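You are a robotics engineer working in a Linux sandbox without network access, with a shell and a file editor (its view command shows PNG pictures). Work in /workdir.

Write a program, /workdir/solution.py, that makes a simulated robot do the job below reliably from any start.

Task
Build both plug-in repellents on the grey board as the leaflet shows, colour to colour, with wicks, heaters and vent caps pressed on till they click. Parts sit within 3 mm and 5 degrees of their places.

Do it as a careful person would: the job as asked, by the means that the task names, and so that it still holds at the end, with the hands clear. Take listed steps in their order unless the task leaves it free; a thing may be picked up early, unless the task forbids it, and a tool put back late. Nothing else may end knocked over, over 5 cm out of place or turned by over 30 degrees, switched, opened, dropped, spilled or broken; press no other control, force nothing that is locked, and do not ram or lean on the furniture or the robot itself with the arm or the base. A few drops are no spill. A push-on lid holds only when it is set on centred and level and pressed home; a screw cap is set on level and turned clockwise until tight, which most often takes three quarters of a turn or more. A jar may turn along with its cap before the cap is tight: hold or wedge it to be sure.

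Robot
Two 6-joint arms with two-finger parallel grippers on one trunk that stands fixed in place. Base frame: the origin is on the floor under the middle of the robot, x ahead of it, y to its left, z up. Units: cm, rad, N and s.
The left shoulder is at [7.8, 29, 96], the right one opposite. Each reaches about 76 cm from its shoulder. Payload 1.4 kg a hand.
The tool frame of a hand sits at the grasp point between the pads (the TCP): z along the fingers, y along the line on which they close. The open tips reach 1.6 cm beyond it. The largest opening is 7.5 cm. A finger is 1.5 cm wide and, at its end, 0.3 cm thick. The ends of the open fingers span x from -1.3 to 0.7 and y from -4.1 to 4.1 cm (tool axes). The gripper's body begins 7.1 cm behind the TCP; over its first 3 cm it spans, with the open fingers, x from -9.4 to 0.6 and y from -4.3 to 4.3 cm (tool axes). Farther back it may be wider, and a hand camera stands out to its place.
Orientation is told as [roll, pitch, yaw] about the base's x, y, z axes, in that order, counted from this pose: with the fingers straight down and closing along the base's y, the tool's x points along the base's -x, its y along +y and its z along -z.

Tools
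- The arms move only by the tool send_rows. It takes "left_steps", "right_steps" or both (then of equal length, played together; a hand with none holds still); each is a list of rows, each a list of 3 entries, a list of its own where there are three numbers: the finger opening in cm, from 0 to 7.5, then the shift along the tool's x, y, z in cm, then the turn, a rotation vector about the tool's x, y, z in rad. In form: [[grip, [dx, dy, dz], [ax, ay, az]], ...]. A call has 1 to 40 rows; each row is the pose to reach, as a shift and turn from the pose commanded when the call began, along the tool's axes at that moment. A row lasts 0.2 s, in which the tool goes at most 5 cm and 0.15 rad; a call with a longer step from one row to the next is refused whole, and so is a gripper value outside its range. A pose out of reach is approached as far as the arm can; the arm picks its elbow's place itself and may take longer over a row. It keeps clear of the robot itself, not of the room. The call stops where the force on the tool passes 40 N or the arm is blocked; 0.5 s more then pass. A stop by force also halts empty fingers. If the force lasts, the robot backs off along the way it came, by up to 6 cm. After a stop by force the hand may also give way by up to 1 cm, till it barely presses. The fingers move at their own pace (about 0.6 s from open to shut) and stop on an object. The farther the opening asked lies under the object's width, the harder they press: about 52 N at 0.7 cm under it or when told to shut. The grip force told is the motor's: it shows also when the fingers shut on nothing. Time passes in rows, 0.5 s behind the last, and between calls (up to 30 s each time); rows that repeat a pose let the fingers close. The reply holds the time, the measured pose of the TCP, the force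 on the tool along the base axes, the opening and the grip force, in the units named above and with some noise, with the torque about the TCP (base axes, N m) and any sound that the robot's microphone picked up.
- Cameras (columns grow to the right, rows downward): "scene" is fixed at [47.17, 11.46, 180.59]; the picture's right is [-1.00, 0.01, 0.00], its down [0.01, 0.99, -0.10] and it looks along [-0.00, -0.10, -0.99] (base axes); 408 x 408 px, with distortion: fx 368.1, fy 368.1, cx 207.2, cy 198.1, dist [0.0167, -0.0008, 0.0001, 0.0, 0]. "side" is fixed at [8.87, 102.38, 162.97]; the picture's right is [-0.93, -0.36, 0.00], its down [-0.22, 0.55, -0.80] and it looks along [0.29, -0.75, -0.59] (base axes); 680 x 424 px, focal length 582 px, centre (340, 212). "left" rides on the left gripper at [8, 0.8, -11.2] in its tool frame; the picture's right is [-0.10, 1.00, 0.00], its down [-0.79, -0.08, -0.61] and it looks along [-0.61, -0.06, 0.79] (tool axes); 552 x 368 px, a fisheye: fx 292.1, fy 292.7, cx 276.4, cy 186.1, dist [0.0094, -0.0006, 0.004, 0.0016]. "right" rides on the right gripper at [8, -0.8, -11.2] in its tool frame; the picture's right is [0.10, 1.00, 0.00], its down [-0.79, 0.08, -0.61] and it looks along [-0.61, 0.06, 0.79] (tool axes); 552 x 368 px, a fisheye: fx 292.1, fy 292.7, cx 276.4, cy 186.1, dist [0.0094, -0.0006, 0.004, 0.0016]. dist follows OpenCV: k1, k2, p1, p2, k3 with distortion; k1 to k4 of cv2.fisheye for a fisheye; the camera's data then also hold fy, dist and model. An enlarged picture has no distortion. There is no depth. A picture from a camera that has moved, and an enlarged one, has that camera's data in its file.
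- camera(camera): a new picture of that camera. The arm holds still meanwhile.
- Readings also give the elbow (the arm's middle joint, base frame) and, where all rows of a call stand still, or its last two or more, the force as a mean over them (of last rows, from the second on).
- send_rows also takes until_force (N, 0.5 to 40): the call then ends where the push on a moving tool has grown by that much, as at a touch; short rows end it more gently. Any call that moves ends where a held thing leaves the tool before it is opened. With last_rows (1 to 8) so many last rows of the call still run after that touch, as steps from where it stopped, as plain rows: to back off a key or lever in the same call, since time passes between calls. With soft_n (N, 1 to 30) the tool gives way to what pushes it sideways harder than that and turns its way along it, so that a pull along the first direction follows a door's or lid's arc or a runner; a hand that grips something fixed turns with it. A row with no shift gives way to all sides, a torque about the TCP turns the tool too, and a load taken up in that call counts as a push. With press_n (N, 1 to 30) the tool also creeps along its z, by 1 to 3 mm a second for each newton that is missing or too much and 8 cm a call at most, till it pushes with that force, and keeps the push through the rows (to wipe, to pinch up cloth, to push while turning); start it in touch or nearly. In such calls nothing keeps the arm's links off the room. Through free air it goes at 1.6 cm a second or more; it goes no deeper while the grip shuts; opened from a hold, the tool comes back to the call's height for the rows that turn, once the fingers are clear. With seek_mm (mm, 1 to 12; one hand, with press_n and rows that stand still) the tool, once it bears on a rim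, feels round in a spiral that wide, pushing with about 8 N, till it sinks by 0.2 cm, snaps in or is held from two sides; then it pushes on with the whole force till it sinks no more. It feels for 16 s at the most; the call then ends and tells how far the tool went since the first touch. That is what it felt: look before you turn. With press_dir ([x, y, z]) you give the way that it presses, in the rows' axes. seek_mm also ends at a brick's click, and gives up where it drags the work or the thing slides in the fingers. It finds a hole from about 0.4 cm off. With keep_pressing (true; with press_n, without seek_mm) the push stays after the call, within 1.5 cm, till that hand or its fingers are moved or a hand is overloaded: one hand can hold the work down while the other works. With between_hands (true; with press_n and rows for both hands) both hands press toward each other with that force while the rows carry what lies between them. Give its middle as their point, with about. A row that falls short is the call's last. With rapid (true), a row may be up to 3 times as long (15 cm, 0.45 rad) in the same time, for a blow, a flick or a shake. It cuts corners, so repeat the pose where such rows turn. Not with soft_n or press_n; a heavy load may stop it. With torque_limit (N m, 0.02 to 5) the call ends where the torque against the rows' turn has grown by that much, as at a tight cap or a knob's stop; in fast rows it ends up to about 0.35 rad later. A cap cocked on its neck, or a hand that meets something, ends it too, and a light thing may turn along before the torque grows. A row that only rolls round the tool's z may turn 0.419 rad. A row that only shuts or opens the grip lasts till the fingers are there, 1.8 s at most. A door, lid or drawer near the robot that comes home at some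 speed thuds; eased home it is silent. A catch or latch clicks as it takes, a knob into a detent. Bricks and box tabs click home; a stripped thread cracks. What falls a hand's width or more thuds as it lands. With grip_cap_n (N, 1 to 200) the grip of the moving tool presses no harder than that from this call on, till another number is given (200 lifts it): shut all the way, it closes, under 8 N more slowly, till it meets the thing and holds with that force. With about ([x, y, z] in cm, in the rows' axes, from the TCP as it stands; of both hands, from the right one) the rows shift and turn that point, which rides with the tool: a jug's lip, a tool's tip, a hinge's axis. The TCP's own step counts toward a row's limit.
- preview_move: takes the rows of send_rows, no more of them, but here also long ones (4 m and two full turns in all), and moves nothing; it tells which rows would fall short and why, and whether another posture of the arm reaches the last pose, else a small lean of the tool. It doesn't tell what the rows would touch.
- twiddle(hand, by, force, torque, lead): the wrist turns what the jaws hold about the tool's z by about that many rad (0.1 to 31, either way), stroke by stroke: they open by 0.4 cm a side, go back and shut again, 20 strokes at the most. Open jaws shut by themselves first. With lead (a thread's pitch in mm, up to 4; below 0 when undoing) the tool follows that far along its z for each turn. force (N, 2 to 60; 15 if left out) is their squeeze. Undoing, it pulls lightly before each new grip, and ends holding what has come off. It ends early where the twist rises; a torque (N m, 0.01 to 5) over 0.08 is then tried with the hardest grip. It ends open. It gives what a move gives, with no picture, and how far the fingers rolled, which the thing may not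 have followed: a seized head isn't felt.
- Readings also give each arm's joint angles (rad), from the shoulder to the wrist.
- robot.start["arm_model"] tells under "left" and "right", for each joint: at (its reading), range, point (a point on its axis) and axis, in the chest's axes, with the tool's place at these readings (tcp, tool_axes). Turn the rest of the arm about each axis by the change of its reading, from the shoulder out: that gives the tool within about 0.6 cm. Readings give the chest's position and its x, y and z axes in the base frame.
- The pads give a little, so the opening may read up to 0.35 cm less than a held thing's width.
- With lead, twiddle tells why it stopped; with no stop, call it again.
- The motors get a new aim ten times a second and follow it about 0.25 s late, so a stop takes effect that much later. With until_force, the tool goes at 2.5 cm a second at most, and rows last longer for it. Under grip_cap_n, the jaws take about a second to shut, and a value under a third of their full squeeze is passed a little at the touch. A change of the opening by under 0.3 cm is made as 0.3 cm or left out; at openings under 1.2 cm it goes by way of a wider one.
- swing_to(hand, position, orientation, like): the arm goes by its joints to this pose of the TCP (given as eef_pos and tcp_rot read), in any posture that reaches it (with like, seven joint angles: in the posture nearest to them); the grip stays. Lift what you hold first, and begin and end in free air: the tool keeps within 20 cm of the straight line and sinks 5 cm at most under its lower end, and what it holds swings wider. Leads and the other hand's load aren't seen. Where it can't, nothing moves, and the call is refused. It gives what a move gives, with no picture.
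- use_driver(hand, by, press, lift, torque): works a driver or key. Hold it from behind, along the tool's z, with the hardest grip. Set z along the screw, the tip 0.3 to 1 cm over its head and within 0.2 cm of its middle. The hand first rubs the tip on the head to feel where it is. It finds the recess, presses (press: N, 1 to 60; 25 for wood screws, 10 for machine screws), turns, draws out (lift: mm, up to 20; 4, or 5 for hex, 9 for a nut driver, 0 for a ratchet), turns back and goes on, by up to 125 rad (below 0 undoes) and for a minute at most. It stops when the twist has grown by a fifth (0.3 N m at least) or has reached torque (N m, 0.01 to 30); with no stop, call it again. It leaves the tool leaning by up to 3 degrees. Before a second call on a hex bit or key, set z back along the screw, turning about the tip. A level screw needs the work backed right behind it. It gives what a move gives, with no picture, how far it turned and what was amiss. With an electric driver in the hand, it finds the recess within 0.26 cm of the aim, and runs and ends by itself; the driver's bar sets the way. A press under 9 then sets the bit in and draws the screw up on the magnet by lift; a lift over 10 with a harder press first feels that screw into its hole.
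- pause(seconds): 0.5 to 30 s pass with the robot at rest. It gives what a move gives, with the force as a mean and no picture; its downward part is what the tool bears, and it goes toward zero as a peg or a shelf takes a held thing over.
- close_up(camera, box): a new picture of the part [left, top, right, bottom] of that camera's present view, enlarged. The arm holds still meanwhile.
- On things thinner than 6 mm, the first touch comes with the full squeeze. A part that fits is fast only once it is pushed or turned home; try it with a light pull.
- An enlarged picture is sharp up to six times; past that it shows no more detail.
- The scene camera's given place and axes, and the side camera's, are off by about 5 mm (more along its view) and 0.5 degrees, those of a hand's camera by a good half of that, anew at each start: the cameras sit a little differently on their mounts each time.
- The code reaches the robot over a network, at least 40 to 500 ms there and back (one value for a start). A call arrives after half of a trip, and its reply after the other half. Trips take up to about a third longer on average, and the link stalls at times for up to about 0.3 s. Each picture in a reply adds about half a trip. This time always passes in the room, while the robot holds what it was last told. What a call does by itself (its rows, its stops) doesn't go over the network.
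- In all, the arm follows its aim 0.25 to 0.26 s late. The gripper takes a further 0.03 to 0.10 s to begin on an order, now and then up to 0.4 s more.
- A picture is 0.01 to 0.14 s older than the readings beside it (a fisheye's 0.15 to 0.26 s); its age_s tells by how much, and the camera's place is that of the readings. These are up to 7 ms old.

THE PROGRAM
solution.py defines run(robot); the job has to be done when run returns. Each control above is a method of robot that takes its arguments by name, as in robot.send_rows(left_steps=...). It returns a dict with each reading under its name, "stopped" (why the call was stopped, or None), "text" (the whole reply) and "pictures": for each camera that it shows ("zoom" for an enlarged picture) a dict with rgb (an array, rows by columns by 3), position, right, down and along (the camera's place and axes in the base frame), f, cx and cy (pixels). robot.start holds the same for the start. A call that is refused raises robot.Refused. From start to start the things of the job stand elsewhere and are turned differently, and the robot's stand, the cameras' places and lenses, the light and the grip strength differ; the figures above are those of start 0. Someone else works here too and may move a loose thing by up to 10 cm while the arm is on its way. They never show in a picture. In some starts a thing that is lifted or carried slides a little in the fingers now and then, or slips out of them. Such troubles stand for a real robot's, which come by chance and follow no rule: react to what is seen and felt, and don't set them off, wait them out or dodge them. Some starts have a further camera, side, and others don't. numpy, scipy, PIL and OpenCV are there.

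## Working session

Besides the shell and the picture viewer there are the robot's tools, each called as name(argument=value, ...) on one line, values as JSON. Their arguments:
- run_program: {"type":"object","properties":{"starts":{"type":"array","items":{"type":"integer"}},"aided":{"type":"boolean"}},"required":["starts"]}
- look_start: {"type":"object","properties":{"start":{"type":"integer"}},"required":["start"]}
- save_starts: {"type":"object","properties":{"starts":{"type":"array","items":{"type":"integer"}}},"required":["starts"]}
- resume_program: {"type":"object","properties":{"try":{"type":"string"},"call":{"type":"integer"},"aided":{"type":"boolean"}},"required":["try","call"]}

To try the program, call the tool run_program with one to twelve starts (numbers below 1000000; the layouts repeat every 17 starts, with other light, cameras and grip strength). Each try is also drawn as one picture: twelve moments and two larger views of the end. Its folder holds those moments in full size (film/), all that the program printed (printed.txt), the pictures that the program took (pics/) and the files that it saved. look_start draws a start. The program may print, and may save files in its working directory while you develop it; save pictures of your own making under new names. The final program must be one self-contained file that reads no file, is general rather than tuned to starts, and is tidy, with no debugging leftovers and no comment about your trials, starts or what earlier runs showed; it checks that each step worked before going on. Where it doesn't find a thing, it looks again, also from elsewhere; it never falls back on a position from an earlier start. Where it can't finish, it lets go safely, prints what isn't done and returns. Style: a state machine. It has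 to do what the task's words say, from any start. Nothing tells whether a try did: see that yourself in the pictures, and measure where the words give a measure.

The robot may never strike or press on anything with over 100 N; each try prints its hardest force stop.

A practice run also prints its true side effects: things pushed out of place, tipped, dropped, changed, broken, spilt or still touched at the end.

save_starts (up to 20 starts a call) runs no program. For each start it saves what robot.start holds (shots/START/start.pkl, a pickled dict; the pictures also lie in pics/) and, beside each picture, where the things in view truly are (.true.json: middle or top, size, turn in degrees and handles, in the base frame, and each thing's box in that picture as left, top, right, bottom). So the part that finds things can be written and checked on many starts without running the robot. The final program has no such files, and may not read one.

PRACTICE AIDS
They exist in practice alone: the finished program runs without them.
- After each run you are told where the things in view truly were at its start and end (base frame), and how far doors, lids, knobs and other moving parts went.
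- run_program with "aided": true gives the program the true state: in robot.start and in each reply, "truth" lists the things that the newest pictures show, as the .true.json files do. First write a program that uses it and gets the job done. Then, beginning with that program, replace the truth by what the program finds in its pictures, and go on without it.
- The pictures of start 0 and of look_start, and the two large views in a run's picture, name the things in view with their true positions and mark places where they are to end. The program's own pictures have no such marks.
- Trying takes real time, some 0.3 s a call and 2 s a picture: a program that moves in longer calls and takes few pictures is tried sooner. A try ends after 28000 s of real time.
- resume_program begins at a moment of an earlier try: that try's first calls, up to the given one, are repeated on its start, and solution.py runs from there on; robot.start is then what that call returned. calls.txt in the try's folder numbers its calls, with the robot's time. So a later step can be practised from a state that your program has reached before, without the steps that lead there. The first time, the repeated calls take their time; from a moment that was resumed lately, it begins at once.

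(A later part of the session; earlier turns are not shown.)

```bash
cd /workdir && cat src/d_parts.py src/e_find.py
```

```text
# ---------------------------------------------------------------- the hand and the things of the job

TIP, TIP_FRONT, TIP_BACK = 1.6, 0.55, -0.64
FINGER = np.array([[TIP, TIP_BACK, 0.0, 0.28], [-1.03, -2.8, 0.04, 0.76], [-5.4, -6.94, 0.3, 2.55]])
SIDES = {"orange": -5.5, "blue": 5.5}
RING_Y, SOCKET, PLATE_TOP, STRIP_TOP, BLOCK_TOP = -1.95, 5.2, 1.2, 6.4, 4.7


def fingers_shape(gap):
    shape = Shape()
    for side in (-1, 1):
        tip, knee, root = ([(x, side * (gap / 2 + y), z) for x in (TIP_FRONT, back) for y in (inner, outer)]
                           for z, back, inner, outer in FINGER)
        shape.block(tip + knee, "black").block(knee + root, "black")
        shape.line(tip[0], tip[1], 1, 4).line(tip[0], tip[2], 1, 6)
        for corner in (1, 2):
            shape.line(tip[corner], knee[corner], 1, 12).line(knee[corner], root[corner], 1, 12)
    return shape.block(CORNERS * [10.25, 13, 3] + [-9.6, -6.5, -9.3], "black")


@functools.lru_cache(None)
def hand_cloud(gap):
    """Points on the fingers, the gripper's body, its motor and its camera, in the tool frame."""
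    points = []
    for z in (1.6, 1.0, 0.3, -0.4, -1.03, -2.0, -3.0, -4.2, -5.4):
        back, inner, outer = (np.interp(-z, -FINGER[:, 0], column) for column in FINGER.T[1:])
        points += [(x, side * (gap / 2 + y), z) for side in (-1, 1) for y in (inner, outer)
                   for x in np.linspace(back, TIP_FRONT, 3 if z > -1.5 else 4)]
    half = max(4.3, gap / 2 + 2.75)
    points += [(x, y, z) for z in (-6.4, -9.6) for x in np.linspace(-10, 0.65, 5) for y in np.linspace(-half, half, 5)]
    points += [(-4.4 + 3.1 * math.cos(a), 3.1 * math.sin(a), z) for z in (-12, -14.5, -17, -19.5) for a in range(6)]
    points += [(x, 0, -12.5) for x in (0.5, 2.5, 4.5, 6.5)] + list(CORNERS * [2.6, 4, 2.6] + [7.6, -2, -13.7])
    return np.array(points + [(10.2, 0, -11.1), (8.9, 0, -11.1)])


Grip = collections.namedtuple("Grip", "tool width gap cost")


def grip(point, depth, axes, width, cost=0.0, spare=1.8):
    """The grip that has this point between the pads, depth beyond the TCP."""
    return Grip(pose(point, axes) @ pose((0.1 * (TIP - depth), 0, -depth)), width, min(width + spare, 7.5), cost)


def top_grip(lowest, axes, width, cost):
    """The grip on a stub, with the finger ends coming no lower than a point on its axis."""
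    tool = pose(lowest, axes) @ pose((0, 0, -TIP))
    ends = apply(tool, [(TIP_FRONT, 0, TIP), (TIP_BACK, 0, TIP), (-1.2, 0, 0.9)])
    middle = apply(tool, (-0.1, 0, TIP - 0.3))
    return Grip(shifted(tool, np.r_[lowest[:2] - middle[:2], lowest[2] - ends[:, 2].min()]), width, width + 1.8, cost)


class Kind:
    """A sort of thing: its looks, the room it takes, how it rests on the table and how it is held.

    Solids are rows (is round, low corner, high corner)."""

    def __init__(self, name, paints, shape, solids, rests=(np.eye(4),), grips=(), turned=False, middle=None):
        self.name, self.paints, self.shape = name, paints, shape
        self.solids, self.rests, self.turned = solids, rests, turned
        points = []
        for is_round, low, high in solids:
            angle = np.arange(8) * np.pi / 4
            rim = np.c_[np.cos(angle), np.sin(angle)]
            rim = rim if is_round else np.round(rim)
            points += [np.add(low, np.subtract(high, low) * [*(0.5 + 0.5 * xy), z]) for xy in rim for z in (0, 0.5, 1)]
        self.cloud = np.array(points)
        self.middle = np.array(middle) if middle else (self.cloud.min(0) + self.cloud.max(0)) / 2
        self.radius = np.linalg.norm(self.cloud - self.middle, axis=1).max()
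        self.grips = [row for row in grips if self.distance(apply(row.tool, hand_cloud(row.width + 0.4))).min() > 0.12]

    def distance(self, points):
        """Signed distance of points in the thing's frame from its solids."""
        nearest = np.full(len(points), np.inf)
        for is_round, low, high in self.solids:
            half, offset = np.subtract(high, low) / 2, points - np.add(high, low) / 2
            out = np.abs(offset) - half
            if is_round:
                out = np.c_[np.hypot(offset[:, 0], offset[:, 1]) - half[0], out[:, 2]]
            nearest = np.minimum(nearest, np.linalg.norm(np.maximum(out, 0), axis=1) + np.minimum(out.max(1), 0))
        return nearest


def cylinder(radius, low, high, x=0.0, y=0.0):
    return True, (x - radius, y - radius, low), (x + radius, y + radius, high)


def lying(radius, middle):
    return pose(Z * radius) @ spin(Y * np.pi / 2) @ pose(-Z * middle)


PITCHES = np.radians(np.arange(-176.25, 180, 7.5))
TILTS = np.radians(np.arange(-45, 68, 7.5))


def board_kind():
    shape = Shape().box((-11, -6.25, 0), (11, 6.25, PLATE_TOP), "plate", 0.3, (24, 14, 1))
    shape.box((-10, 0.86, PLATE_TOP), (10, 5.645, STRIP_TOP), "white", 1.0, (30, 8, 8))
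    solids = [(False, (-11, -6.25, 0), (11, 6.25, PLATE_TOP)), (False, (-10, 0.85, 0), (10, 5.65, STRIP_TOP))]
    top = STRIP_TOP + 0.005
    for colour, x in SIDES.items():
        shape.lathe([(2.35, PLATE_TOP, colour, 0.6), (2.35, 2.5, colour, 1), (1.9, 2.5, colour, 1),
                     (1.9, PLATE_TOP, colour, 0.4)], (x, RING_Y))
        shape.lathe([(2.005, top, colour, 0.7), (1.845, top, colour, 0.7)], (x, RING_Y + SOCKET))
        for side in (-0.95, 0.95):
            shape.lathe([(0.26, top, "hole", 0.3), (0, top, "hole", 0)], (x + side, RING_Y + SOCKET))
        solids.append(cylinder(2.35, 0, 2.5, x, RING_Y))
    return Kind("board", ("white", "plate"), shape, solids)


def block_kind():
    low, high = (-3, -8.5, 0), (3, 8.5, BLOCK_TOP)
    return Kind("block", ("wood",), Shape().box(low, high, "wood", 1, (8, 20, 6)), [(False, low, high)])


def leaflet_kind():
    """The frame lies in the sheet: x along its foot, z up its slope, y into the stand behind it."""
    shape = Shape().block(CORNERS * [42, 0.2, 30.6] - [21, 0, 0], "white")
    corners = [(-21, 0, 0), (21, 0, 0), (21, 0, 30.6), (-21, 0, 30.6)]
    for start, end in zip(corners, corners[1:] + corners[:1]):
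        shape.line(start, end, 1, 30)
    shape.box((5.7, -0.01, 2.6), (19.4, 0.1, 7.2), "ink", 0).box((-7, -0.01, 4.3), (2, 0.1, 10), "ink", 0)
    return Kind("leaflet", ("white", "orange", "blue"), shape, [(False, (-21, 0, 0), (21, 14, 30.6))], [spin(-X * np.pi / 6)], middle=(0, 0, 15.3))


def bottle_kind():
    shape = Shape().lathe([(0, 0, "amber", 0), (1.6, 0, "amber", 0.4), (1.8, 0.2, "amber", 0.4), (1.8, 1.62, "white", 1),
                           (1.8, 3.42, "amber", 1), (1.8, 3.8, "amber", 0), (1.715, 4.04, "amber", 0),
                           (1.05, 4.5, "amber", 0), (0.795, 4.6, "amber", 0.4), (0.795, 5.4, "amber", 1),
                           (0.535, 5.4, "hole", 1), (0.535, 4.0, "hole", 0), (0, 4.0, "hole", 0)])
    grips = [grip(Z * 3.1, 0.3, hand_axes(0, pitch), 3.6) for pitch in PITCHES]
    grips += [top_grip(Z * 4.6, hand_axes(0, tilt), 1.6, 2.0) for tilt in TILTS]
    return Kind("bottle", ("amber",), shape, [cylinder(1.8, 0, 4.2), cylinder(0.8, 0, 5.4)],
                [np.eye(4), lying(1.8, 2.7)], grips, True)


def wick_kind():
    shape = Shape().lathe([(0, 0, "black", 0), (0.25, 0, "black", 1), (0.35, 0.25, "black", 0), (0.35, 4.9, "hole", 0),
                           (0.88, 4.9, "grey", 0), (0.88, 4.0, "white", 0.5), (1.15, 4.0, "white", 1),
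                           (1.15, 5.22, "white", 0.7), (1.07, 5.3, "white", 0.7), (0.35, 5.3, "black", 1),
                           (0.35, 6.85, "black", 0), (0.25, 7.1, "black", 1), (0, 7.1, "black", 0)])
    grips = [grip(Z * 4.65, 0.98, hand_axes(0, pitch), 2.3) for pitch in PITCHES]
    grips += [grip(Z * z, 1.2, hand_axes(0, pitch), 0.7, 2.0, 1.0) for pitch in PITCHES[::2] for z in (0.8, 6.45)]
    for side, axes in itertools.product((-1, 1), (np.eye(3), turn(Z * np.radians(5)))):
        grips.append(grip(axes @ (0.55, 0, 4.65), TIP, axes @ turn(side * X * np.pi / 2) @ turn(-Y * np.pi / 2), 1.3, 1.0))
    return Kind("wick", ("white", "black"), shape, [cylinder(0.35, 0, 7.1), cylinder(1.15, 4.0, 5.3)], [lying(1.15, 3.55)], grips, True)


def cap_kind(colour):
    shape = Shape().lathe([(1.55, 0, colour, 1), (2.1, 0, colour, 1), (2.1, 1.7, colour, 1), (0.59, 1.7, colour, 1),
                           (0.59, 1.0, colour, 1), (1.55, 1.0, colour, 0.5), (1.55, 0, colour, 0)])
    grips = [grip(Z * (0.85 + 0.42 * np.sign(math.cos(pitch))), 0.85, hand_axes(0, pitch), 4.2) for pitch in PITCHES]
    return Kind("cap", (colour,), shape, [cylinder(2.1, 0, 1.7)],
                [np.eye(4), lying(2.1, 0.85), pose(Z * 1.7) @ spin(X * np.pi)], grips, True)


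def heater_kind(colour):
    shape = Shape().lathe([(1.3, 0, "white", 1), (2.5, 0, "white", 1), (2.5, 0.37, colour, 1), (2.5, 2.57, "white", 1),
                           (2.5, 3.0, "white", 1), (1.5, 3.0, "grey", 1), (1.5, 3.8, "grey", 1), (0.635, 3.8, "grey", 1),
                           (0.635, 2.0, "hole", 0), (1.3, 2.0, "hole", 0), (1.3, 0, "hole", 0)])
    shape.box((-1.74, 1.7, 0), (1.74, 6.85, 2.42), colour, 0.7, (10, 14, 7))
    for side in (-0.95, 0.95):
        shape.lathe([(0, -1.8, "steel", 0), (0.2, -1.8, "steel", 0.3), (0.2, 0, "steel", 0)], (side, SOCKET))
    solids = [cylinder(2.5, 0, 3.0), cylinder(1.5, 0, 3.8), (False, (-1.74, 0, 0), (1.74, 6.85, 2.42)),
              (False, (-1.15, 5.0, -1.8), (1.15, 5.4, 0))]
    grips = []
    for along in (-np.pi / 2, np.pi / 2):
        grips += [grip((0, y, 1.55), 0.6, hand_axes(along, pitch), 3.48, cost)
                  for pitch in PITCHES for y, cost in ((4.5, 0.0), (5.5, 0.3))]
        grips += [grip(Z * 1.75, 0.4, hand_axes(along + swing, tilt), 5.0, 1.0 + swing ** 2)
                  for tilt in TILTS for swing in np.radians(np.arange(-36, 37, 12))]
    grips += [top_grip(Z * 3.17, hand_axes(heading, tilt), 3.0, 2.5)
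              for tilt in TILTS for heading in np.radians(np.arange(0, 360, 12))]
    rests = [spin(X * 0.233) @ pose((0, 2.5, 0))]
    return Kind("heater", (colour,), shape, solids, [pose((0, -4.5, 0)) @ rest for rest in rests], grips)


BOARD, BLOCK, LEAFLET, BOTTLE, WICK = board_kind(), block_kind(), leaflet_kind(), bottle_kind(), wick_kind()
HEATER = {colour: heater_kind(colour) for colour in SIDES}
CAP = {colour: cap_kind(colour) for colour in SIDES}
ROBOT = Kind("robot", (), Shape(), [(False, (-8, -42.5, 81), (17, 42.5, 86)), cylinder(6.5, 0, 175, -1, 0),
                                cylinder(5.5, 86, 100, 6, 30), cylinder(5.5, 86, 100, 6, -30)])
HEATER_ON_BLOCK, HEATER_WEIGHT = pose((0, 1.0, BLOCK_TOP)), np.array([0, 1.7, 0])
HEATER_PINS = np.array([(x, SOCKET, -0.9) for x in (-1.15, 0, 1.15)])

# Per part: its height over the table when home. Then, over that: where it is clear of everything, where it is just
# short of the first touch, how high it may be let go and how low it is brought in the hand. Last, the point and the
# finger opening to press it home with.
Seat = collections.namedtuple("Seat", "height clear mouth engaged lowest press_point press_gap")
SEATS = {"bottle": Seat(PLATE_TOP, 6.5, 1.9, 0.9, 0.0, (0, 0, 5.4), 2.8),
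         "wick": Seat(1.89, 6.3, 5.2, 2.0, 1.0, (0, 0, 5.3), 0.9),
         "heater": Seat(STRIP_TOP, 4.5, 2.9, 1.2, 0.0, (0, 4.4, 2.42), 1.2),
         "cap": Seat(STRIP_TOP + 3.0, 3.5, 1.3, 0.5, 0.0, (0, 0, 1.7), 2.2)}


class Thing:
    def __init__(self, kind, frame):
        self.kind, self.pose, self.handled, self.doubted = kind, frame, False, False

    @property
    def body(self):
        return self.kind.shape, self.pose

    @property
    def middle(self):
        return apply(self.pose, self.kind.middle)

    @property
    def points(self):
        return apply(self.pose, self.kind.cloud)

    def distance(self, points):
        return self.kind.distance(apply(inv(self.pose), points))


# ---------------------------------------------------------------- finding things by their colours

# Per paint, against the table's colour: log red/green, log blue/green, their spread, and the range of log brightness.
HUES = {"table": (0.0, 0.0, 0.045, -0.9, 0.5), "white": (0.15, 0.055, 0.055, -0.3, 1.0),
        "plate": (0.08, 0.12, 0.045, -1.3, -0.15), "grey": (0.08, 0.12, 0.06, -1.5, -0.05),
        "black": (0.05, 0.03, 0.15, -4.0, -0.75), "orange": (0.62, -0.47, 0.075, -1.8, 0.3),
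        "blue": (-0.27, 0.41, 0.08, -1.8, 0.1), "amber": (0.3, -0.4, 0.06, -1.2, 0.3),
        "wood": (0.33, -0.25, 0.05, -1.1, 0.3), "ink": (0.15, 0.05, 0.4, -4.0, -0.45)}
WORK_AREA = np.array([[17.0, -48.0], [88.0, 64.0]])


def grid(xs, ys):
    return np.stack(np.meshgrid(xs, ys), -1)


def on_table(points):
    return np.concatenate([points, np.full_like(points[..., :1], TABLE_Z, float)], -1)


def is_spinless(kind, frame):
    return kind.turned and abs(frame[2, 2]) > 0.9


def turned_about(frame, point, angle):
    """The pose turned about the vertical through a point of its own."""
    return nudged(frame, np.r_[0, 0, 0, 0, 0, angle], apply(frame, point))


class Paints:
    """How well (0..1) each pixel of a view fits each paint. The green of the table sets the white balance."""

    def __init__(self, view, table=None):
        self.view, self.maps = view, {}
        logs = np.log(view.smooth(0.5) + 8.0)
        tone = np.stack([logs[..., 0] - logs[..., 1], logs[..., 2] - logs[..., 1], logs.mean(-1)], -1)
        if table is None:
            some = tone[::3, ::3].reshape(-1, 3)
            some, table = some[(some[:, 2] > 3.9) & (some[:, 0] < -0.11)], np.array([-0.21, -0.07, 4.7])
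            for width in (0.09, 0.06, 0.04, 0.04):
                near = np.linalg.norm((some - table)[:, :2], axis=1) < width
                table = np.median(some[near], axis=0) if near.sum() > 50 else table
        self.table = table
        tone, neutral = np.float32(tone - table), np.float32(HUES["white"][:2])
        for name, (red, blue, spread, dark, light) in HUES.items():
            wanted, hue = np.float32([red, blue]) - neutral, tone[..., :2] - neutral
            if np.linalg.norm(wanted) > 0.25:
                wanted = np.clip(hue @ wanted / (wanted @ wanted), 0.75, 1.6)[..., None] * wanted
            beyond = np.maximum(np.maximum(dark - tone[..., 2], tone[..., 2] - light), 0)
            misfit = ((hue - wanted) ** 2).sum(-1) / (1.5 * spread) ** 2 + (beyond / 0.2) ** 2
            self.maps[name] = 1 / (1 + misfit ** 2)

    def bare(self, spots, radius):
        """Whether the table shows, and nothing else, within radius of each spot."""
        offsets = grid(*[np.linspace(-radius, radius, 9)] * 2).reshape(-1, 2)
        pixels = self.view.project(on_table(spots[:, None] + offsets[np.linalg.norm(offsets, axis=1) <= radius]))
        return ((sample(self.maps["table"], pixels) > 0.3) & self.view.inside(pixels)).mean(1) > 0.96

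    def patch(self, kind, frame, reach, known):
        """The paints on a grid of pixels about a pose. Known things count as table, and hide what they stand over."""
        view, middle = self.view, apply(frame, kind.middle)
        scale = view.f / max(apply(inv(view.camera), middle)[2], 5.0)
        cell = max(kind.radius / 16, 1 / scale)
        edge = int(reach / cell) + 1
        count = int(kind.radius / cell) + 4 + edge
        pixels = view.project(middle) + cell * scale * grid(*[np.arange(-count, count + 1)] * 2)
        near = [thing.body for thing in known if np.linalg.norm(view.project(thing.middle) - pixels[count, count])
                < 1.5 * scale * (count * cell + thing.kind.radius)]
        depth = view.cast(near, pixels.reshape(-1, 2))[0].reshape(pixels.shape[:2])
        floor = max(min(frame[2, 3], middle[2] - 1.2), TABLE_Z)
        hidden = (view.camera[2, 3] + depth * view.rays(pixels)[..., 2] > floor + 0.4) | ~view.inside(pixels, 0)
        spread = cell * scale / 4 * np.array([[1, 1], [1, -1], [-1, 1], [-1, -1]])
        maps = {PAINT[name]: np.float32(np.where(hidden, 0.1, sum(sample(image, pixels + d) for d in spread) / 4))
                for name, image in self.maps.items()}
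        maps[PAINT["table"]][np.isfinite(depth)] = 0.8
        return pixels, maps, edge

    def match(self, kind, frames, reach, known=()):
        """The best score (0..1) and pose for a thing within reach (cm) of any of these poses, which share a place."""
        view, best, kernel = self.view, (0.0, frames[0]), np.ones((3, 3), np.uint8)
        pixels, maps, edge = self.patch(kind, frames[0], reach, known)
        inner = pixels[edge:-edge, edge:-edge]
        for frame in frames:
            depth, paint, _ = view.cast([(kind.shape, frame)], inner.reshape(-1, 2))
            paint, body = paint.reshape(inner.shape[:2]), np.uint8(np.isfinite(depth)).reshape(inner.shape[:2])
            ring = cv2.dilate(body, kernel, iterations=3) - cv2.dilate(body, kernel)
            masks = {index: np.float32(ring if index == PAINT["table"] else paint == index)
                     for index in set(paint.ravel()) & set(maps)}
            weights = {index: mask.sum() ** 0.5 for index, mask in masks.items() if mask.any()}
            if len(weights) < 2:
                continue
            logs = sum(weight * np.log(0.03 + cv2.matchTemplate(maps[index], masks[index], cv2.TM_CCORR) / weight ** 2)
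                       for index, weight in weights.items())
            row, column = np.unravel_index(logs.argmax(), logs.shape)
            score = math.exp(logs[row, column] / sum(weights.values()))
            if score > best[0]:
                middle = apply(frame, kind.middle)
                moved = view.project(middle) + pixels[row, column] - pixels[edge, edge]
                best = score, shifted(frame, view.on_level(moved, middle[2]) - middle)
            if best[0] < 0.12:
                break
        return best

    def polish(self, kind, frame, reach, known=()):
        """The best match near a pose, which may also turn about the vertical."""
        for step in (0.1, 0.1, 0.035):
            turns = [0] if is_spinless(kind, frame) else [0, -step, step]
            score, frame = self.match(kind, [turned_about(frame, kind.middle, a) for a in turns], reach, known)
        return score, frame

    def search(self, kind, rests, known):
        """Likely poses for a thing of this kind anywhere on the table, as (score, pose), the best first."""
        view, cell, found, picked = self.view, max(5.0, 0.6 * kind.radius), [], []
        span = 2 * int(kind.radius * view.f / (view.camera[2, 3] - TABLE_Z) / 1.5) + 1
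        seeds = np.ones(view.size[::-1], bool)
        for name in ("table", *kind.paints):
            seeds &= cv2.dilate(cv2.blur(self.maps[name], (2, 2)), np.ones((span, span), np.uint8)) > 0.55
        pixels = np.argwhere(seeds & (self.maps[kind.paints[0]] > 0.6))[:, ::-1].astype(float)
        pixels = pixels[::len(pixels) // 6000 + 1]
        pixels = pixels[~np.isfinite(view.cast([thing.body for thing in known], pixels)[0])]
        spots = view.on_level(pixels, TABLE_Z + apply(rests[0], kind.middle)[2])[:, :2]
        spots = spots[((spots > WORK_AREA[0]) & (spots < WORK_AREA[1])).all(1)]
        for spot in cell * np.unique(np.round(spots / cell), axis=0):
            for rest in rests:
                base = shifted(rest, [*(spot - apply(rest, kind.middle)[:2]), TABLE_Z])
                angles = [0] if is_spinless(kind, rest) else range(-165, -14, 15) if kind is LEAFLET else range(0, 360, 15)
                frames = [turned_about(base, kind.middle, math.radians(angle)) for angle in angles]
                found.append(self.match(kind, frames, 0.75 * cell, known))
        for score, frame in sorted(found, key=lambda row: -row[0])[:10]:
            if all(np.linalg.norm(apply(frame, kind.middle) - apply(other, kind.middle)) > 0.6 * kind.radius
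                   for _, other in picked):
                picked.append(self.polish(kind, frame, 0.15 * kind.radius + 0.5, known))
        return [(score, frame) for score, frame in sorted(picked, key=lambda row: -row[0])
                if all(thing.distance(apply(frame, kind.cloud)).min() > -1.2 for thing in known)]
```

```bash
cd /workdir && cat src/f_plan.py src/g_arm.py
```

```text
# ---------------------------------------------------------------- planning grips and ways

HOVER, REGRASP_COST, LEAST_MARGIN = 5.5, 4.0, 0.05
Move = collections.namedtuple("Move", "cost arm grip start goal seated")
Drag = collections.namedtuple("Drag", "cost arm tool shift")


def clearances(things, points, margins):
    """The distance of each point from the table and the things, in multiples of its margin."""
    flat, margins = points.reshape(-1, 3), np.broadcast_to(margins, points.shape[:-1]).ravel()
    distance = flat[:, 2] - TABLE_Z
    for thing in things:
        corners = thing.points
        near = np.flatnonzero(flat[:, 2] < corners[:, 2].max() + 3 * margins)
        beyond = np.abs(flat[near, :2] - (corners.max(0) + corners.min(0))[:2] / 2) - np.ptp(corners, axis=0)[:2] / 2
        near = near[beyond.max(1) < 3 * margins[near] + 0.5]
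        distance[near] = np.minimum(distance[near], thing.distance(flat[near]))
    return (distance / margins).reshape(points.shape[:-1])


def hand_room(things, arm, tools, gap, slack=0.0):
    """Room (1 is just enough) about the finger ends, and about the rest of the hand and arm, at each tool pose."""
    cloud = hand_cloud(round(gap, 1))
    size = np.linalg.norm(cloud * [1, 0, 1], axis=1)
    room = clearances(things, placed(tools, cloud), 0.06 + 0.07 * size + slack)
    links = clearances(things, arm_points(arm.hand, arm.joints(tools)[0]), 5.0 + slack)
    return room[..., size < 3.5].min(-1), np.minimum(room[..., size >= 3.5].min(-1), links.min(-1) ** 3)


def backed(tools, distance):
    """Tool poses drawn back from a grip: upwards, but in the plane of the pads."""
    across = tools[..., :3, 1]
    return shifted(tools, distance * unit(Z - across * across[..., 2:]))


def is_steep(tools):
    return (tools[..., 2, 2] < -0.4) & (np.abs(tools[..., 2, 1]) < 0.72)


def posture_costs(arm, tools, rise, least=LEAST_MARGIN):
    """How awkward each tool pose is for the arm, there and rise above it; infinite where it can't be had."""
    q, margin = arm.joints(tools)
    margin = np.minimum(margin, arm.joints(shifted(tools, Z * rise))[1])
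    cost = 0.012 / np.maximum(margin, 0.01) ** 2 + 0.5 * q[..., 4] ** 2 + 0.1 * q[..., 5] ** 2
    cost += 6 * tools[..., 2, 1] ** 2 + 2 * (1 + tools[..., 2, 2]) ** 2
    outer = placed(tools, np.array([(10.2, 0, -11.1), (-10, 0, -6.4)]))[..., 2].min(-1)
    return np.where((margin > least) & (outer > TABLE_Z + 0.8), cost, np.inf)


def room_costs(things, arm, tools, gap, rise, least=1.0):
    way = np.stack([backed(tools, part * rise) for part in (0, 0.25, 0.6, 1)], -3)
    ends, rest = (room.min(-1) for room in hand_room(things, arm, way, gap))
    return np.where(np.minimum(ends, rest) >= least, 0.7 * np.exp(1 - ends) + 2 * np.exp(1.5 * (1 - rest)), np.inf)


def is_usable(things, arm, tool, gap):
    """Whether a planned tool pose will still do, now that the hand's camera has seen the place."""
    return np.isfinite(posture_costs(arm, tool, 2.0, 0.004) + room_costs(things, arm, tool, gap, 2.0, 0.45))


def rate_grips(things, arms, kind, frame, grips, rise, checked=True):
    """For a thing at frame: the cost of each grip for each arm, and the spin of the thing that has this cost."""
    level = -math.atan2(frame[2, 0], frame[2, 1]) + np.pi / 2 if abs(frame[2, 2]) < 0.7 else 0.0
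    frames = np.array([frame @ spin(Z * (level + angle))
                       for angle in (np.radians(np.arange(0, 360, 10)) if kind.turned else [0.0])])
    tools = frames[:, None] @ np.array([row.tool for row in grips])
    gaps, steep = np.array([row.gap for row in grips]), is_steep(tools)
    costs = np.full((len(arms), *steep.shape), np.inf)
    for arm, cost in zip(arms, costs):
        cost[steep] = posture_costs(arm, tools[steep], rise)
        for gap in np.unique(gaps) if checked else ():
            chosen = np.isfinite(cost) & (gaps == gap)
            if chosen.any():
                cost[chosen] += room_costs(things, arm, tools[chosen], gap, rise)
    return costs.min(1), frames[costs.argmin(1)]


def plan_move(things, arms, part, seat, rests, held=None, direct=True):
    """The first move on the cheapest way of the part to its seat, with up to two stops at rests for a new grip.

    held is (arm, grip) when the part is in a hand already; without direct, the first move ends at a rest."""
    kind, way = part.kind, SEATS[part.kind.name]
    others = [thing for thing in things if thing is not part]
    grips = kind.grips + ([held[1]] if held else [])
    own = np.array([row.cost for row in grips])
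    if held:
        start = np.full((len(arms), len(grips)), np.inf)
        start[arms.index(held[0]), -1] = 0.0
    else:
        start, start_frames = rate_grips(things, arms, kind, part.pose, grips, HOVER)
    if not np.isfinite(start).any():
        return None
    goal, goal_frames = rate_grips(others, arms, kind, shifted(seat, Z * way.lowest), grips, way.clear - way.lowest)
    goal += [0.0 if way.lowest else 0.8 * math.acos(-row.tool[2, 2]) ** 2 for row in grips]
    tables, checked = np.full((1, *goal.shape), np.inf), {}
    if rests and (not direct or (start + own + goal).min() > 2 * REGRASP_COST):
        tables = np.array([rate_grips(others, arms, kind, rest, grips, HOVER, False)[0] + 0.5 + cost for rest, cost in rests])
    for _ in range(60):
        # carry[n]: the cost from each grip on, with n stops at the most; onward[n]: the same from each rest on.
        carry, onward, ends = [own + goal], [], [goal, goal if direct else goal + np.inf]
        for end in ends:
            onward.append(REGRASP_COST + (tables + carry[-1]).min((1, 2)))
            carry.append(own + np.minimum(end, (tables + onward[-1][:, None, None]).min(0)))
        total = start + carry[-1]
        first = choice = np.unravel_index(total.argmin(), total.shape)
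        if not np.isfinite(total[first]):
            return None
        chain = []
        for depth in (1, 0):
            if (own + ends[depth])[choice] <= carry[depth + 1][choice]:
                break
            chain.append((tables[:, choice[0], choice[1]] + onward[depth]).argmin())
            choice = np.unravel_index((tables[chain[-1]] + carry[depth]).argmin(), total.shape)
        if all(index in checked for index in chain):
            frame = checked[chain[0]][first] if chain else shifted(goal_frames[first], -Z * way.lowest)
            return Move(total[first], arms[first[0]], grips[first[1]], None if held else start_frames[first], frame, not chain)
        for index in set(chain) - set(checked):
            rest, cost = rests[index]
            tables[index], checked[index] = rate_grips(others + [Thing(kind, rest)], arms, kind, rest, grips, HOVER)
            tables[index] += cost
    return None


def way_through(hand, corners, step=1.0):
    """Tool poses along a way through rows of joint angles, step rows of top speed apart and easing at the ends."""
    knots = np.linspace(0, len(corners) - 1, 30 * len(corners) - 29)
    rows = np.stack([np.interp(knots, np.arange(len(corners)), column) for column in np.transpose(corners)], 1)
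    tools = forward(hand, rows)
    shifts = np.linalg.norm(np.diff(tools[:, :3, 3], axis=0), axis=1)
    turns = Rotation.from_matrix(tools[1:, :3, :3] @ tools[:-1, :3, :3].transpose(0, 2, 1)).magnitude()
    length = np.r_[0, np.cumsum(np.max([shifts / 4.2, turns / 0.135, np.abs(np.diff(rows, axis=0)).max(1) / 0.2], 0))]
    count = int(length[-1] / step) + 3
    speed = np.minimum(np.minimum(np.arange(count), np.arange(count)[::-1]) * 0.4 + 0.35, 1)
    marks = np.cumsum(speed) / speed.sum() * length[-1]
    return forward(hand, np.stack([np.interp(marks, length, column) for column in rows.T], 1))


def drawn_back(hand, q, rise, pull):
    """The posture with the wrist higher by rise and nearer by pull, as far as the joints allow."""
    joint = arm_points(hand, q)[2] - BASE[hand]
    reach = math.hypot(*joint[:2]) - SHOULDER
    place = np.array([max(reach - pull, min(reach, 16.0)), joint[2] + rise])
    shoulder, elbow = bend_to(*place * min(1, max(UPPER + FORE - 1.5, math.hypot(reach, joint[2])) / math.hypot(*place)))
    pitch = np.clip(q[1:4].sum() - shoulder - elbow, min(q[3], LOW[3] + 0.12), max(q[3], HIGH[3] - 0.12))
    return np.array([q[0], shoulder, elbow, pitch, *q[4:]])


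def plan_way(things, arm, start, end, gap, load=None):
    """The corners of a clear way between two postures. load holds the points of a held part, in the tool frame."""
    ends, best = arm.as_true(forward(arm.hand, np.array([start, end]))), (-np.inf, None)
    for rise, pull in sorted(itertools.product((0, 3, 6, 10, 15, 22), (0, 5, 12)), key=lambda row: row[0] + 0.7 * row[1]):
        rises = np.maximum(ends[:, 2, 3].min() + rise - ends[:, 2, 3], 0)
        corners = [start, drawn_back(arm.hand, start, rises[0], pull), drawn_back(arm.hand, end, rises[1], pull), end]
        tools = arm.as_true(way_through(arm.hand, corners, 0.4))
        away = np.linalg.norm(tools[:, None, :3, 3] - ends[:, :3, 3], axis=2).min(1)
        slack = np.minimum(0.3 * away, 1.8)[:, None]
        room = np.minimum(*hand_room(things, arm, tools, gap, slack))
        if load is not None:
            room = np.minimum(room, clearances(things, placed(tools, load), 0.3 + slack).min(-1))
        worth = room.min() / np.clip(min(room[0], room[-1]), 0.3, 1)
        if worth > 0.95:
            return corners
        best = max(best, (worth, corners), key=lambda row: row[0])
    return best[1] if best[0] > 0.4 else None


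def lowest_tip(axes):
    """The middle of the lowest edge of the finger ends, in the tool frame."""
    return np.array([TIP_FRONT if axes[2, 0] < 0 else TIP_BACK, -0.28 * np.clip(3 * axes[2, 1], -1, 1), TIP])


def tip_pose(point, axes):
    return pose(point, axes) @ pose(-lowest_tip(axes))


def plan_press(things, arms, part, busy):
    """The arm and tool pose that push most nearly straight down on a part with the finger ends.

    The busy arm is favoured, and so are fingers that close along the lean of a wick."""
    way = SEATS[part.kind.name]
    point, best = apply(part.pose, way.press_point), (np.inf, None, None)
    tools = np.array([tip_pose(point, hand_axes(heading, tilt)) for heading in np.radians(np.arange(0, 360, 10))
                      for tilt in np.radians(np.arange(3, 52, 3))])
    for arm in arms:
        cost = posture_costs(arm, tools, 3.0) + 1000 * (part.kind is WICK) * np.cross(tools[:, :3, 1], part.pose[:3, 2] * [1, 1, 0])[:, 2] ** 2
        chosen = np.flatnonzero(np.isfinite(cost))
        if len(chosen):
            joint = arm_points(arm.hand, arm.joints(tools[chosen])[0])[:, 2] - point
            cost = cost[chosen] + 12 * np.hypot(joint[:, 0], joint[:, 1]) / joint[:, 2] - (2.0 if arm is busy else 0)
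            cost += room_costs(things, arm, shifted(tools[chosen], Z * 0.45), way.press_gap + 0.6, 3.0)
            best = min(best, (cost.min(), arm, tools[chosen[cost.argmin()]]), key=lambda row: row[0])
    return best[1:]


def top_of(part):
    """Where to put a finger on a lying part."""
    heights = part.points[:, 2]
    point = part.kind.cloud[heights > heights.max() - 0.15].mean(0) * ([0, 0, 1] if part.kind.turned else 1)
    return np.r_[apply(part.pose, point)[:2], heights.max()]


def plan_drag(things, arms, part, is_on_table):
    """How to draw a low part, with the shut fingers on top of it, to where it can be gripped."""
    kind, point, best = part.kind, top_of(part), Drag(np.inf, None, None, None)
    others = [thing for thing in things if thing is not part]
    if point[2] > TABLE_Z + 4:
        return None
    rolls = kind.turned and abs(part.pose[2, 2]) < 0.5
    along = math.atan2(part.pose[1, 2], part.pose[0, 2])
    angles = [along, along + np.pi] if rolls else np.radians(np.arange(0, 360, 20))
    for arm in arms:
        bearing = math.atan2(*(point - BASE[arm.hand])[1::-1])
        tools = np.array([tip_pose(point, hand_axes(bearing, tilt) @ turn(Z * roll))
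                          for tilt in np.radians(np.arange(5, 72, 2.5)) for roll in np.radians(np.arange(-105, 106, 15))])
        costs = 0.3 * posture_costs(arm, tools, 3.0, 0.008)
        tools, costs = tools[np.isfinite(costs)], costs[np.isfinite(costs)]
        for angle, length in itertools.product(angles, (5, 8, 11, 14)) if len(tools) else ():
            shift = length * np.array([math.cos(angle), math.sin(angle), 0])
            room = clearances(others, part.points + Z + np.linspace(0, 1, 9)[:, None, None] * shift, 0.9).min(1)
            if not is_on_table(point + shift) or room.min() < min(room[0] - 0.3, 1):
                continue
            end = Thing(kind, shifted(part.pose, shift))
            cost = 0.15 * length + 2 * rate_grips(others + [end], arms, kind, end.pose, kind.grips, HOVER)[0].min()
            if cost < best.cost:
                cost = cost + costs + 0.3 * posture_costs(arm, shifted(tools, shift), 3.0, 0.008)
                cost += np.max([room_costs(others, arm, shifted(tools, part * shift), 0.0, 3.0) for part in (0, 0.5, 1)], 0)
                best = min(best, Drag(cost.min(), arm, tools[cost.argmin()], shift), key=lambda row: row.cost)
    return best if best.arm else None


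# ---------------------------------------------------------------- the cameras and the arms

TUCKED = np.array([0.0, -0.38, 1.66, 1.35, 0.0, 0.0])
GRIP_FORCE = 30


class Trouble(Exception):
    """A step did not work out; the job looks at the table anew."""


def square_box(pixels, lens, least):
    """The smallest square about the pixels that lies in the camera's picture."""
    size = np.array(np.shape(lens["rgb"])[1::-1])
    low, high = np.clip(pixels.min(0), 0, size), np.clip(pixels.max(0), 0, size)
    side = min(max(*(high - low), least), *size)
    corner = np.clip((low + high - side) / 2, 0, size - side)
    return [int(value) for value in (*corner, *(corner + side))]


def around(point, radius):
    return point + radius * np.r_[np.eye(3), -np.eye(3)]


class FixedCamera:
    def __init__(self, robot, name):
        self.robot, self.name, self.lens = robot, name, robot.start["pictures"][name]

    def overview(self):
        picture = dict(self.robot.camera(camera=self.name)["pictures"][self.name])
        if np.any(picture.get("dist", 0)):
            matrix = np.array([[picture["f"], 0, picture["cx"]], [0, picture["f"], picture["cy"]], [0, 0, 1.0]])
            picture["rgb"] = cv2.undistort(np.ascontiguousarray(picture["rgb"]), matrix, np.array(picture["dist"], float))
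        return View(picture)

    def look(self, points):
        """An enlarged picture that takes in these points."""
        box = square_box(View(self.lens).project(points), self.lens, 60)
        return View(self.robot.close_up(camera=self.name, box=box)["pictures"]["zoom"])


class Arm(Limb):
    """Each call asks for the step from the pose as read to the wanted one, which takes out the joints' sag."""

    def __init__(self, robot, hand):
        super().__init__(hand)
        self.robot, self.lens = robot, robot.start["pictures"][hand]
        self.reply, self.read = robot.start, tool_pose(robot.start, hand)
        self.given_mount = self.mount = inv(self.read) @ View(self.lens).camera
        self.gap, self.mount_share, self.parked, self.clicked = 7.5, 0.35, False, False
        self.part = self.grip = None

    @property
    def tool(self):
        return self.as_true(self.read)

    @property
    def opening(self):
        return self.reply[self.hand + "_finger_gap"]

    @property
    def force(self):
        return np.array(self.reply.get(self.hand + "_mean force", self.reply[self.hand + "_wrist_force"]))

    @property
    def fingers(self):
        return fingers_shape(round(self.opening, 2)), self.tool

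    def believe(self, tool):
        self.shift, self.twist = tool[:3, 3] - self.read[:3, 3], tool[:3, :3] @ self.read[:3, :3].T
        self.take_along()

    def take_along(self):
        if self.part:
            self.part.pose = self.tool @ inv(self.grip.tool)

    # ------------------------------------------------------------ moving

    def step(self, steps, **options):
        """One call through steps in the tool's frame. Gives why it stopped early, if it did."""
        rows = [[float(self.gap), step[:3, 3].tolist(), turn_of(step).tolist()] for step in steps]
        before, self.reply = self.opening, self.robot.send_rows(**{self.hand + "_steps": rows}, **options)
        self.read = tool_pose(self.reply, self.hand)
        self.take_along()
        heard = str(self.reply.get("heard"))
        self.clicked = (self.clicked or "snap" in heard or "click" in heard) and "pop" not in heard
        if self.part and self.opening < before - 0.4:
            raise Trouble(f"the {self.part.kind.name} slipped in the fingers")
        return self.reply["stopped"]

    def send(self, tools, **options):
        return self.step(inv(self.read) @ self.as_read(tools), **options)

    def line(self, *stops, pace=1.5, **options):
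        """Straight moves from pose to pose, at pace cm a row."""
        tools = [self.tool]
        for end in stops:
            start = tools[-1]
            count = int(max(distance_between(start, end) / pace, angle_between(start, end) / 0.07)) + 1
            tools += [between(start, end, (row + 1) / count) for row in range(count)]
        return self.send(tools[1:41], **options)

    def settle(self, tool, tolerance, tries=3):
        """Moves till the readings agree with the pose."""
        for _ in range(tries):
            if distance_between(tool, self.tool) < tolerance and angle_between(tool, self.tool) < 0.015:
                break
            self.line(tool)

    def follow(self, corners):
        reads = way_through(self.hand, corners)
        for first in range(0, len(reads) - 1, 39):
            if self.step(inv(self.read) @ reads[first:first + 40]):
                raise Trouble(f"the {self.hand} arm was stopped on its way: {self.reply['stopped']}")
        if distance_between(self.read, reads[-1]) > 4 or angle_between(self.read, reads[-1]) > 0.2:
            raise Trouble(f"the {self.hand} arm fell short")

    def way(self, things, start, end):
        load = apply(inv(self.grip.tool), self.part.kind.cloud) if self.part else None
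        corners = plan_way([thing for thing in things if thing is not self.part], self, start, end,
                           max(self.gap, self.opening), load)
        if corners is None:
            raise Trouble(f"the {self.hand} arm has no clear way")
        return corners

    def travel(self, things, tool):
        """Goes to a pose by a clear way. From the parking place it swings round tucked in, over what isn't surveyed."""
        here, end = self.joints(self.tool)[0], self.joints(tool)[0]
        corners = [here, *self.way(things, np.r_[end[0], TUCKED[1:]], end)] if self.parked else self.way(things, here, end)
        self.parked = False
        self.follow(corners)

    def park(self, things):
        """Tucks the arm in and swings it out to the side, clear of the table and of the cameras' view."""
        if not self.parked:
            here = self.joints(self.tool)[0]
            self.follow(self.way(things, here, np.r_[here[0], TUCKED[1:]]) + [np.r_[OUTWARD[self.hand] * np.pi / 2, TUCKED[1:]]])
            self.parked = True

    def touch(self, force, tools):
        """Goes through the poses while creeping down to bear on something with this force."""
        return self.send(tools, press_n=force, press_dir=(-self.read[2, :3]).tolist())

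    def push(self, point, forces):
        """Pushes straight down with a point of the tool, harder and harder till something clicks, and eases off."""
        total = np.eye(4)
        for force in forces:
            if self.clicked:
                break
            step = yielding(self.hand, self.read, apply(self.read, point), self.force - Z * force)
            if self.step([between(np.eye(4), step, part) for part in (0.25, 0.5, 0.75, 1, 1, 1)]):
                return
            note("push", force, self.force, self.tool[:3, 3], self.clicked)  # DEV
            total = total @ step
        if forces:
            self.step([between(np.eye(4), inv(total), part) for part in (0.25, 0.5, 0.75, 1)])

    # ------------------------------------------------------------ gripping

    def set_gap(self, gap, **options):
        self.gap = gap
        self.send([self.tool], **options)

    def grasp(self, part, grip):
        self.set_gap(0.0, grip_cap_n=GRIP_FORCE)
        note("gripped", self.opening, self.reply[self.hand + "_grip_force"], (inv(part.pose @ grip.tool) @ self.tool)[:3, 3])  # DEV
        part.handled = True
        if not -0.5 < self.opening - grip.width < 0.3:
            self.let_go(grip.gap)
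            raise Trouble(f"the fingers missed the {part.kind.name}")
        self.part, self.grip = part, grip

    def let_go(self, gap):
        self.part = None
        for _ in range(3):
            self.set_gap(gap)
            if self.opening > gap - 0.6:
                return
        raise Trouble(f"the {self.hand} hand does not open")

    # ------------------------------------------------------------ seeing

    def zoom(self, pixels, least):
        picture = self.robot.close_up(camera=self.hand, box=square_box(pixels, self.lens, least))["pictures"]["zoom"]
        self.read = View(picture).camera @ inv(self.given_mount)
        self.take_along()
        return View(picture, self.tool @ self.mount)

    def overview(self):
        return self.zoom(np.array([[self.lens["cx"], self.lens["cy"]]]), np.inf)

    def look(self, points):
        """An enlarged picture of the hand's camera that takes in these points."""
        local = apply(inv(self.tool @ self.mount), points)
        angle = np.arctan2(np.hypot(local[:, 0], local[:, 1]), local[:, 2])
        return self.zoom(unit(local[:, :2]) * angle[:, None] * self.lens["f"] + [self.lens["cx"], self.lens["cy"]], 100)

    def calibrate(self):
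        """Finds where the camera truly sits, from the open fingers in its picture."""
        ends = [(x, y * (self.opening / 2 + 1.5), z) for y in (-1, 1) for x, z in ((1, 3), (-2, -2))]
        view = self.look(apply(self.tool, ends))
        shape, tool = self.fingers
        start = slide(view, shape, tool, (), 0.8, 0.08)[1]
        share, seen = refine(view, shape, start, (), tool, springs(0.3, 0.006), (0.4, 0.25, 0.15, 0.08, 0.05))
        if share > self.mount_share:
            self.mount, self.mount_share = inv(seen) @ view.camera, share
        note("mount", round(share, 2), (self.mount - self.given_mount)[:3, 3])  # DEV
```

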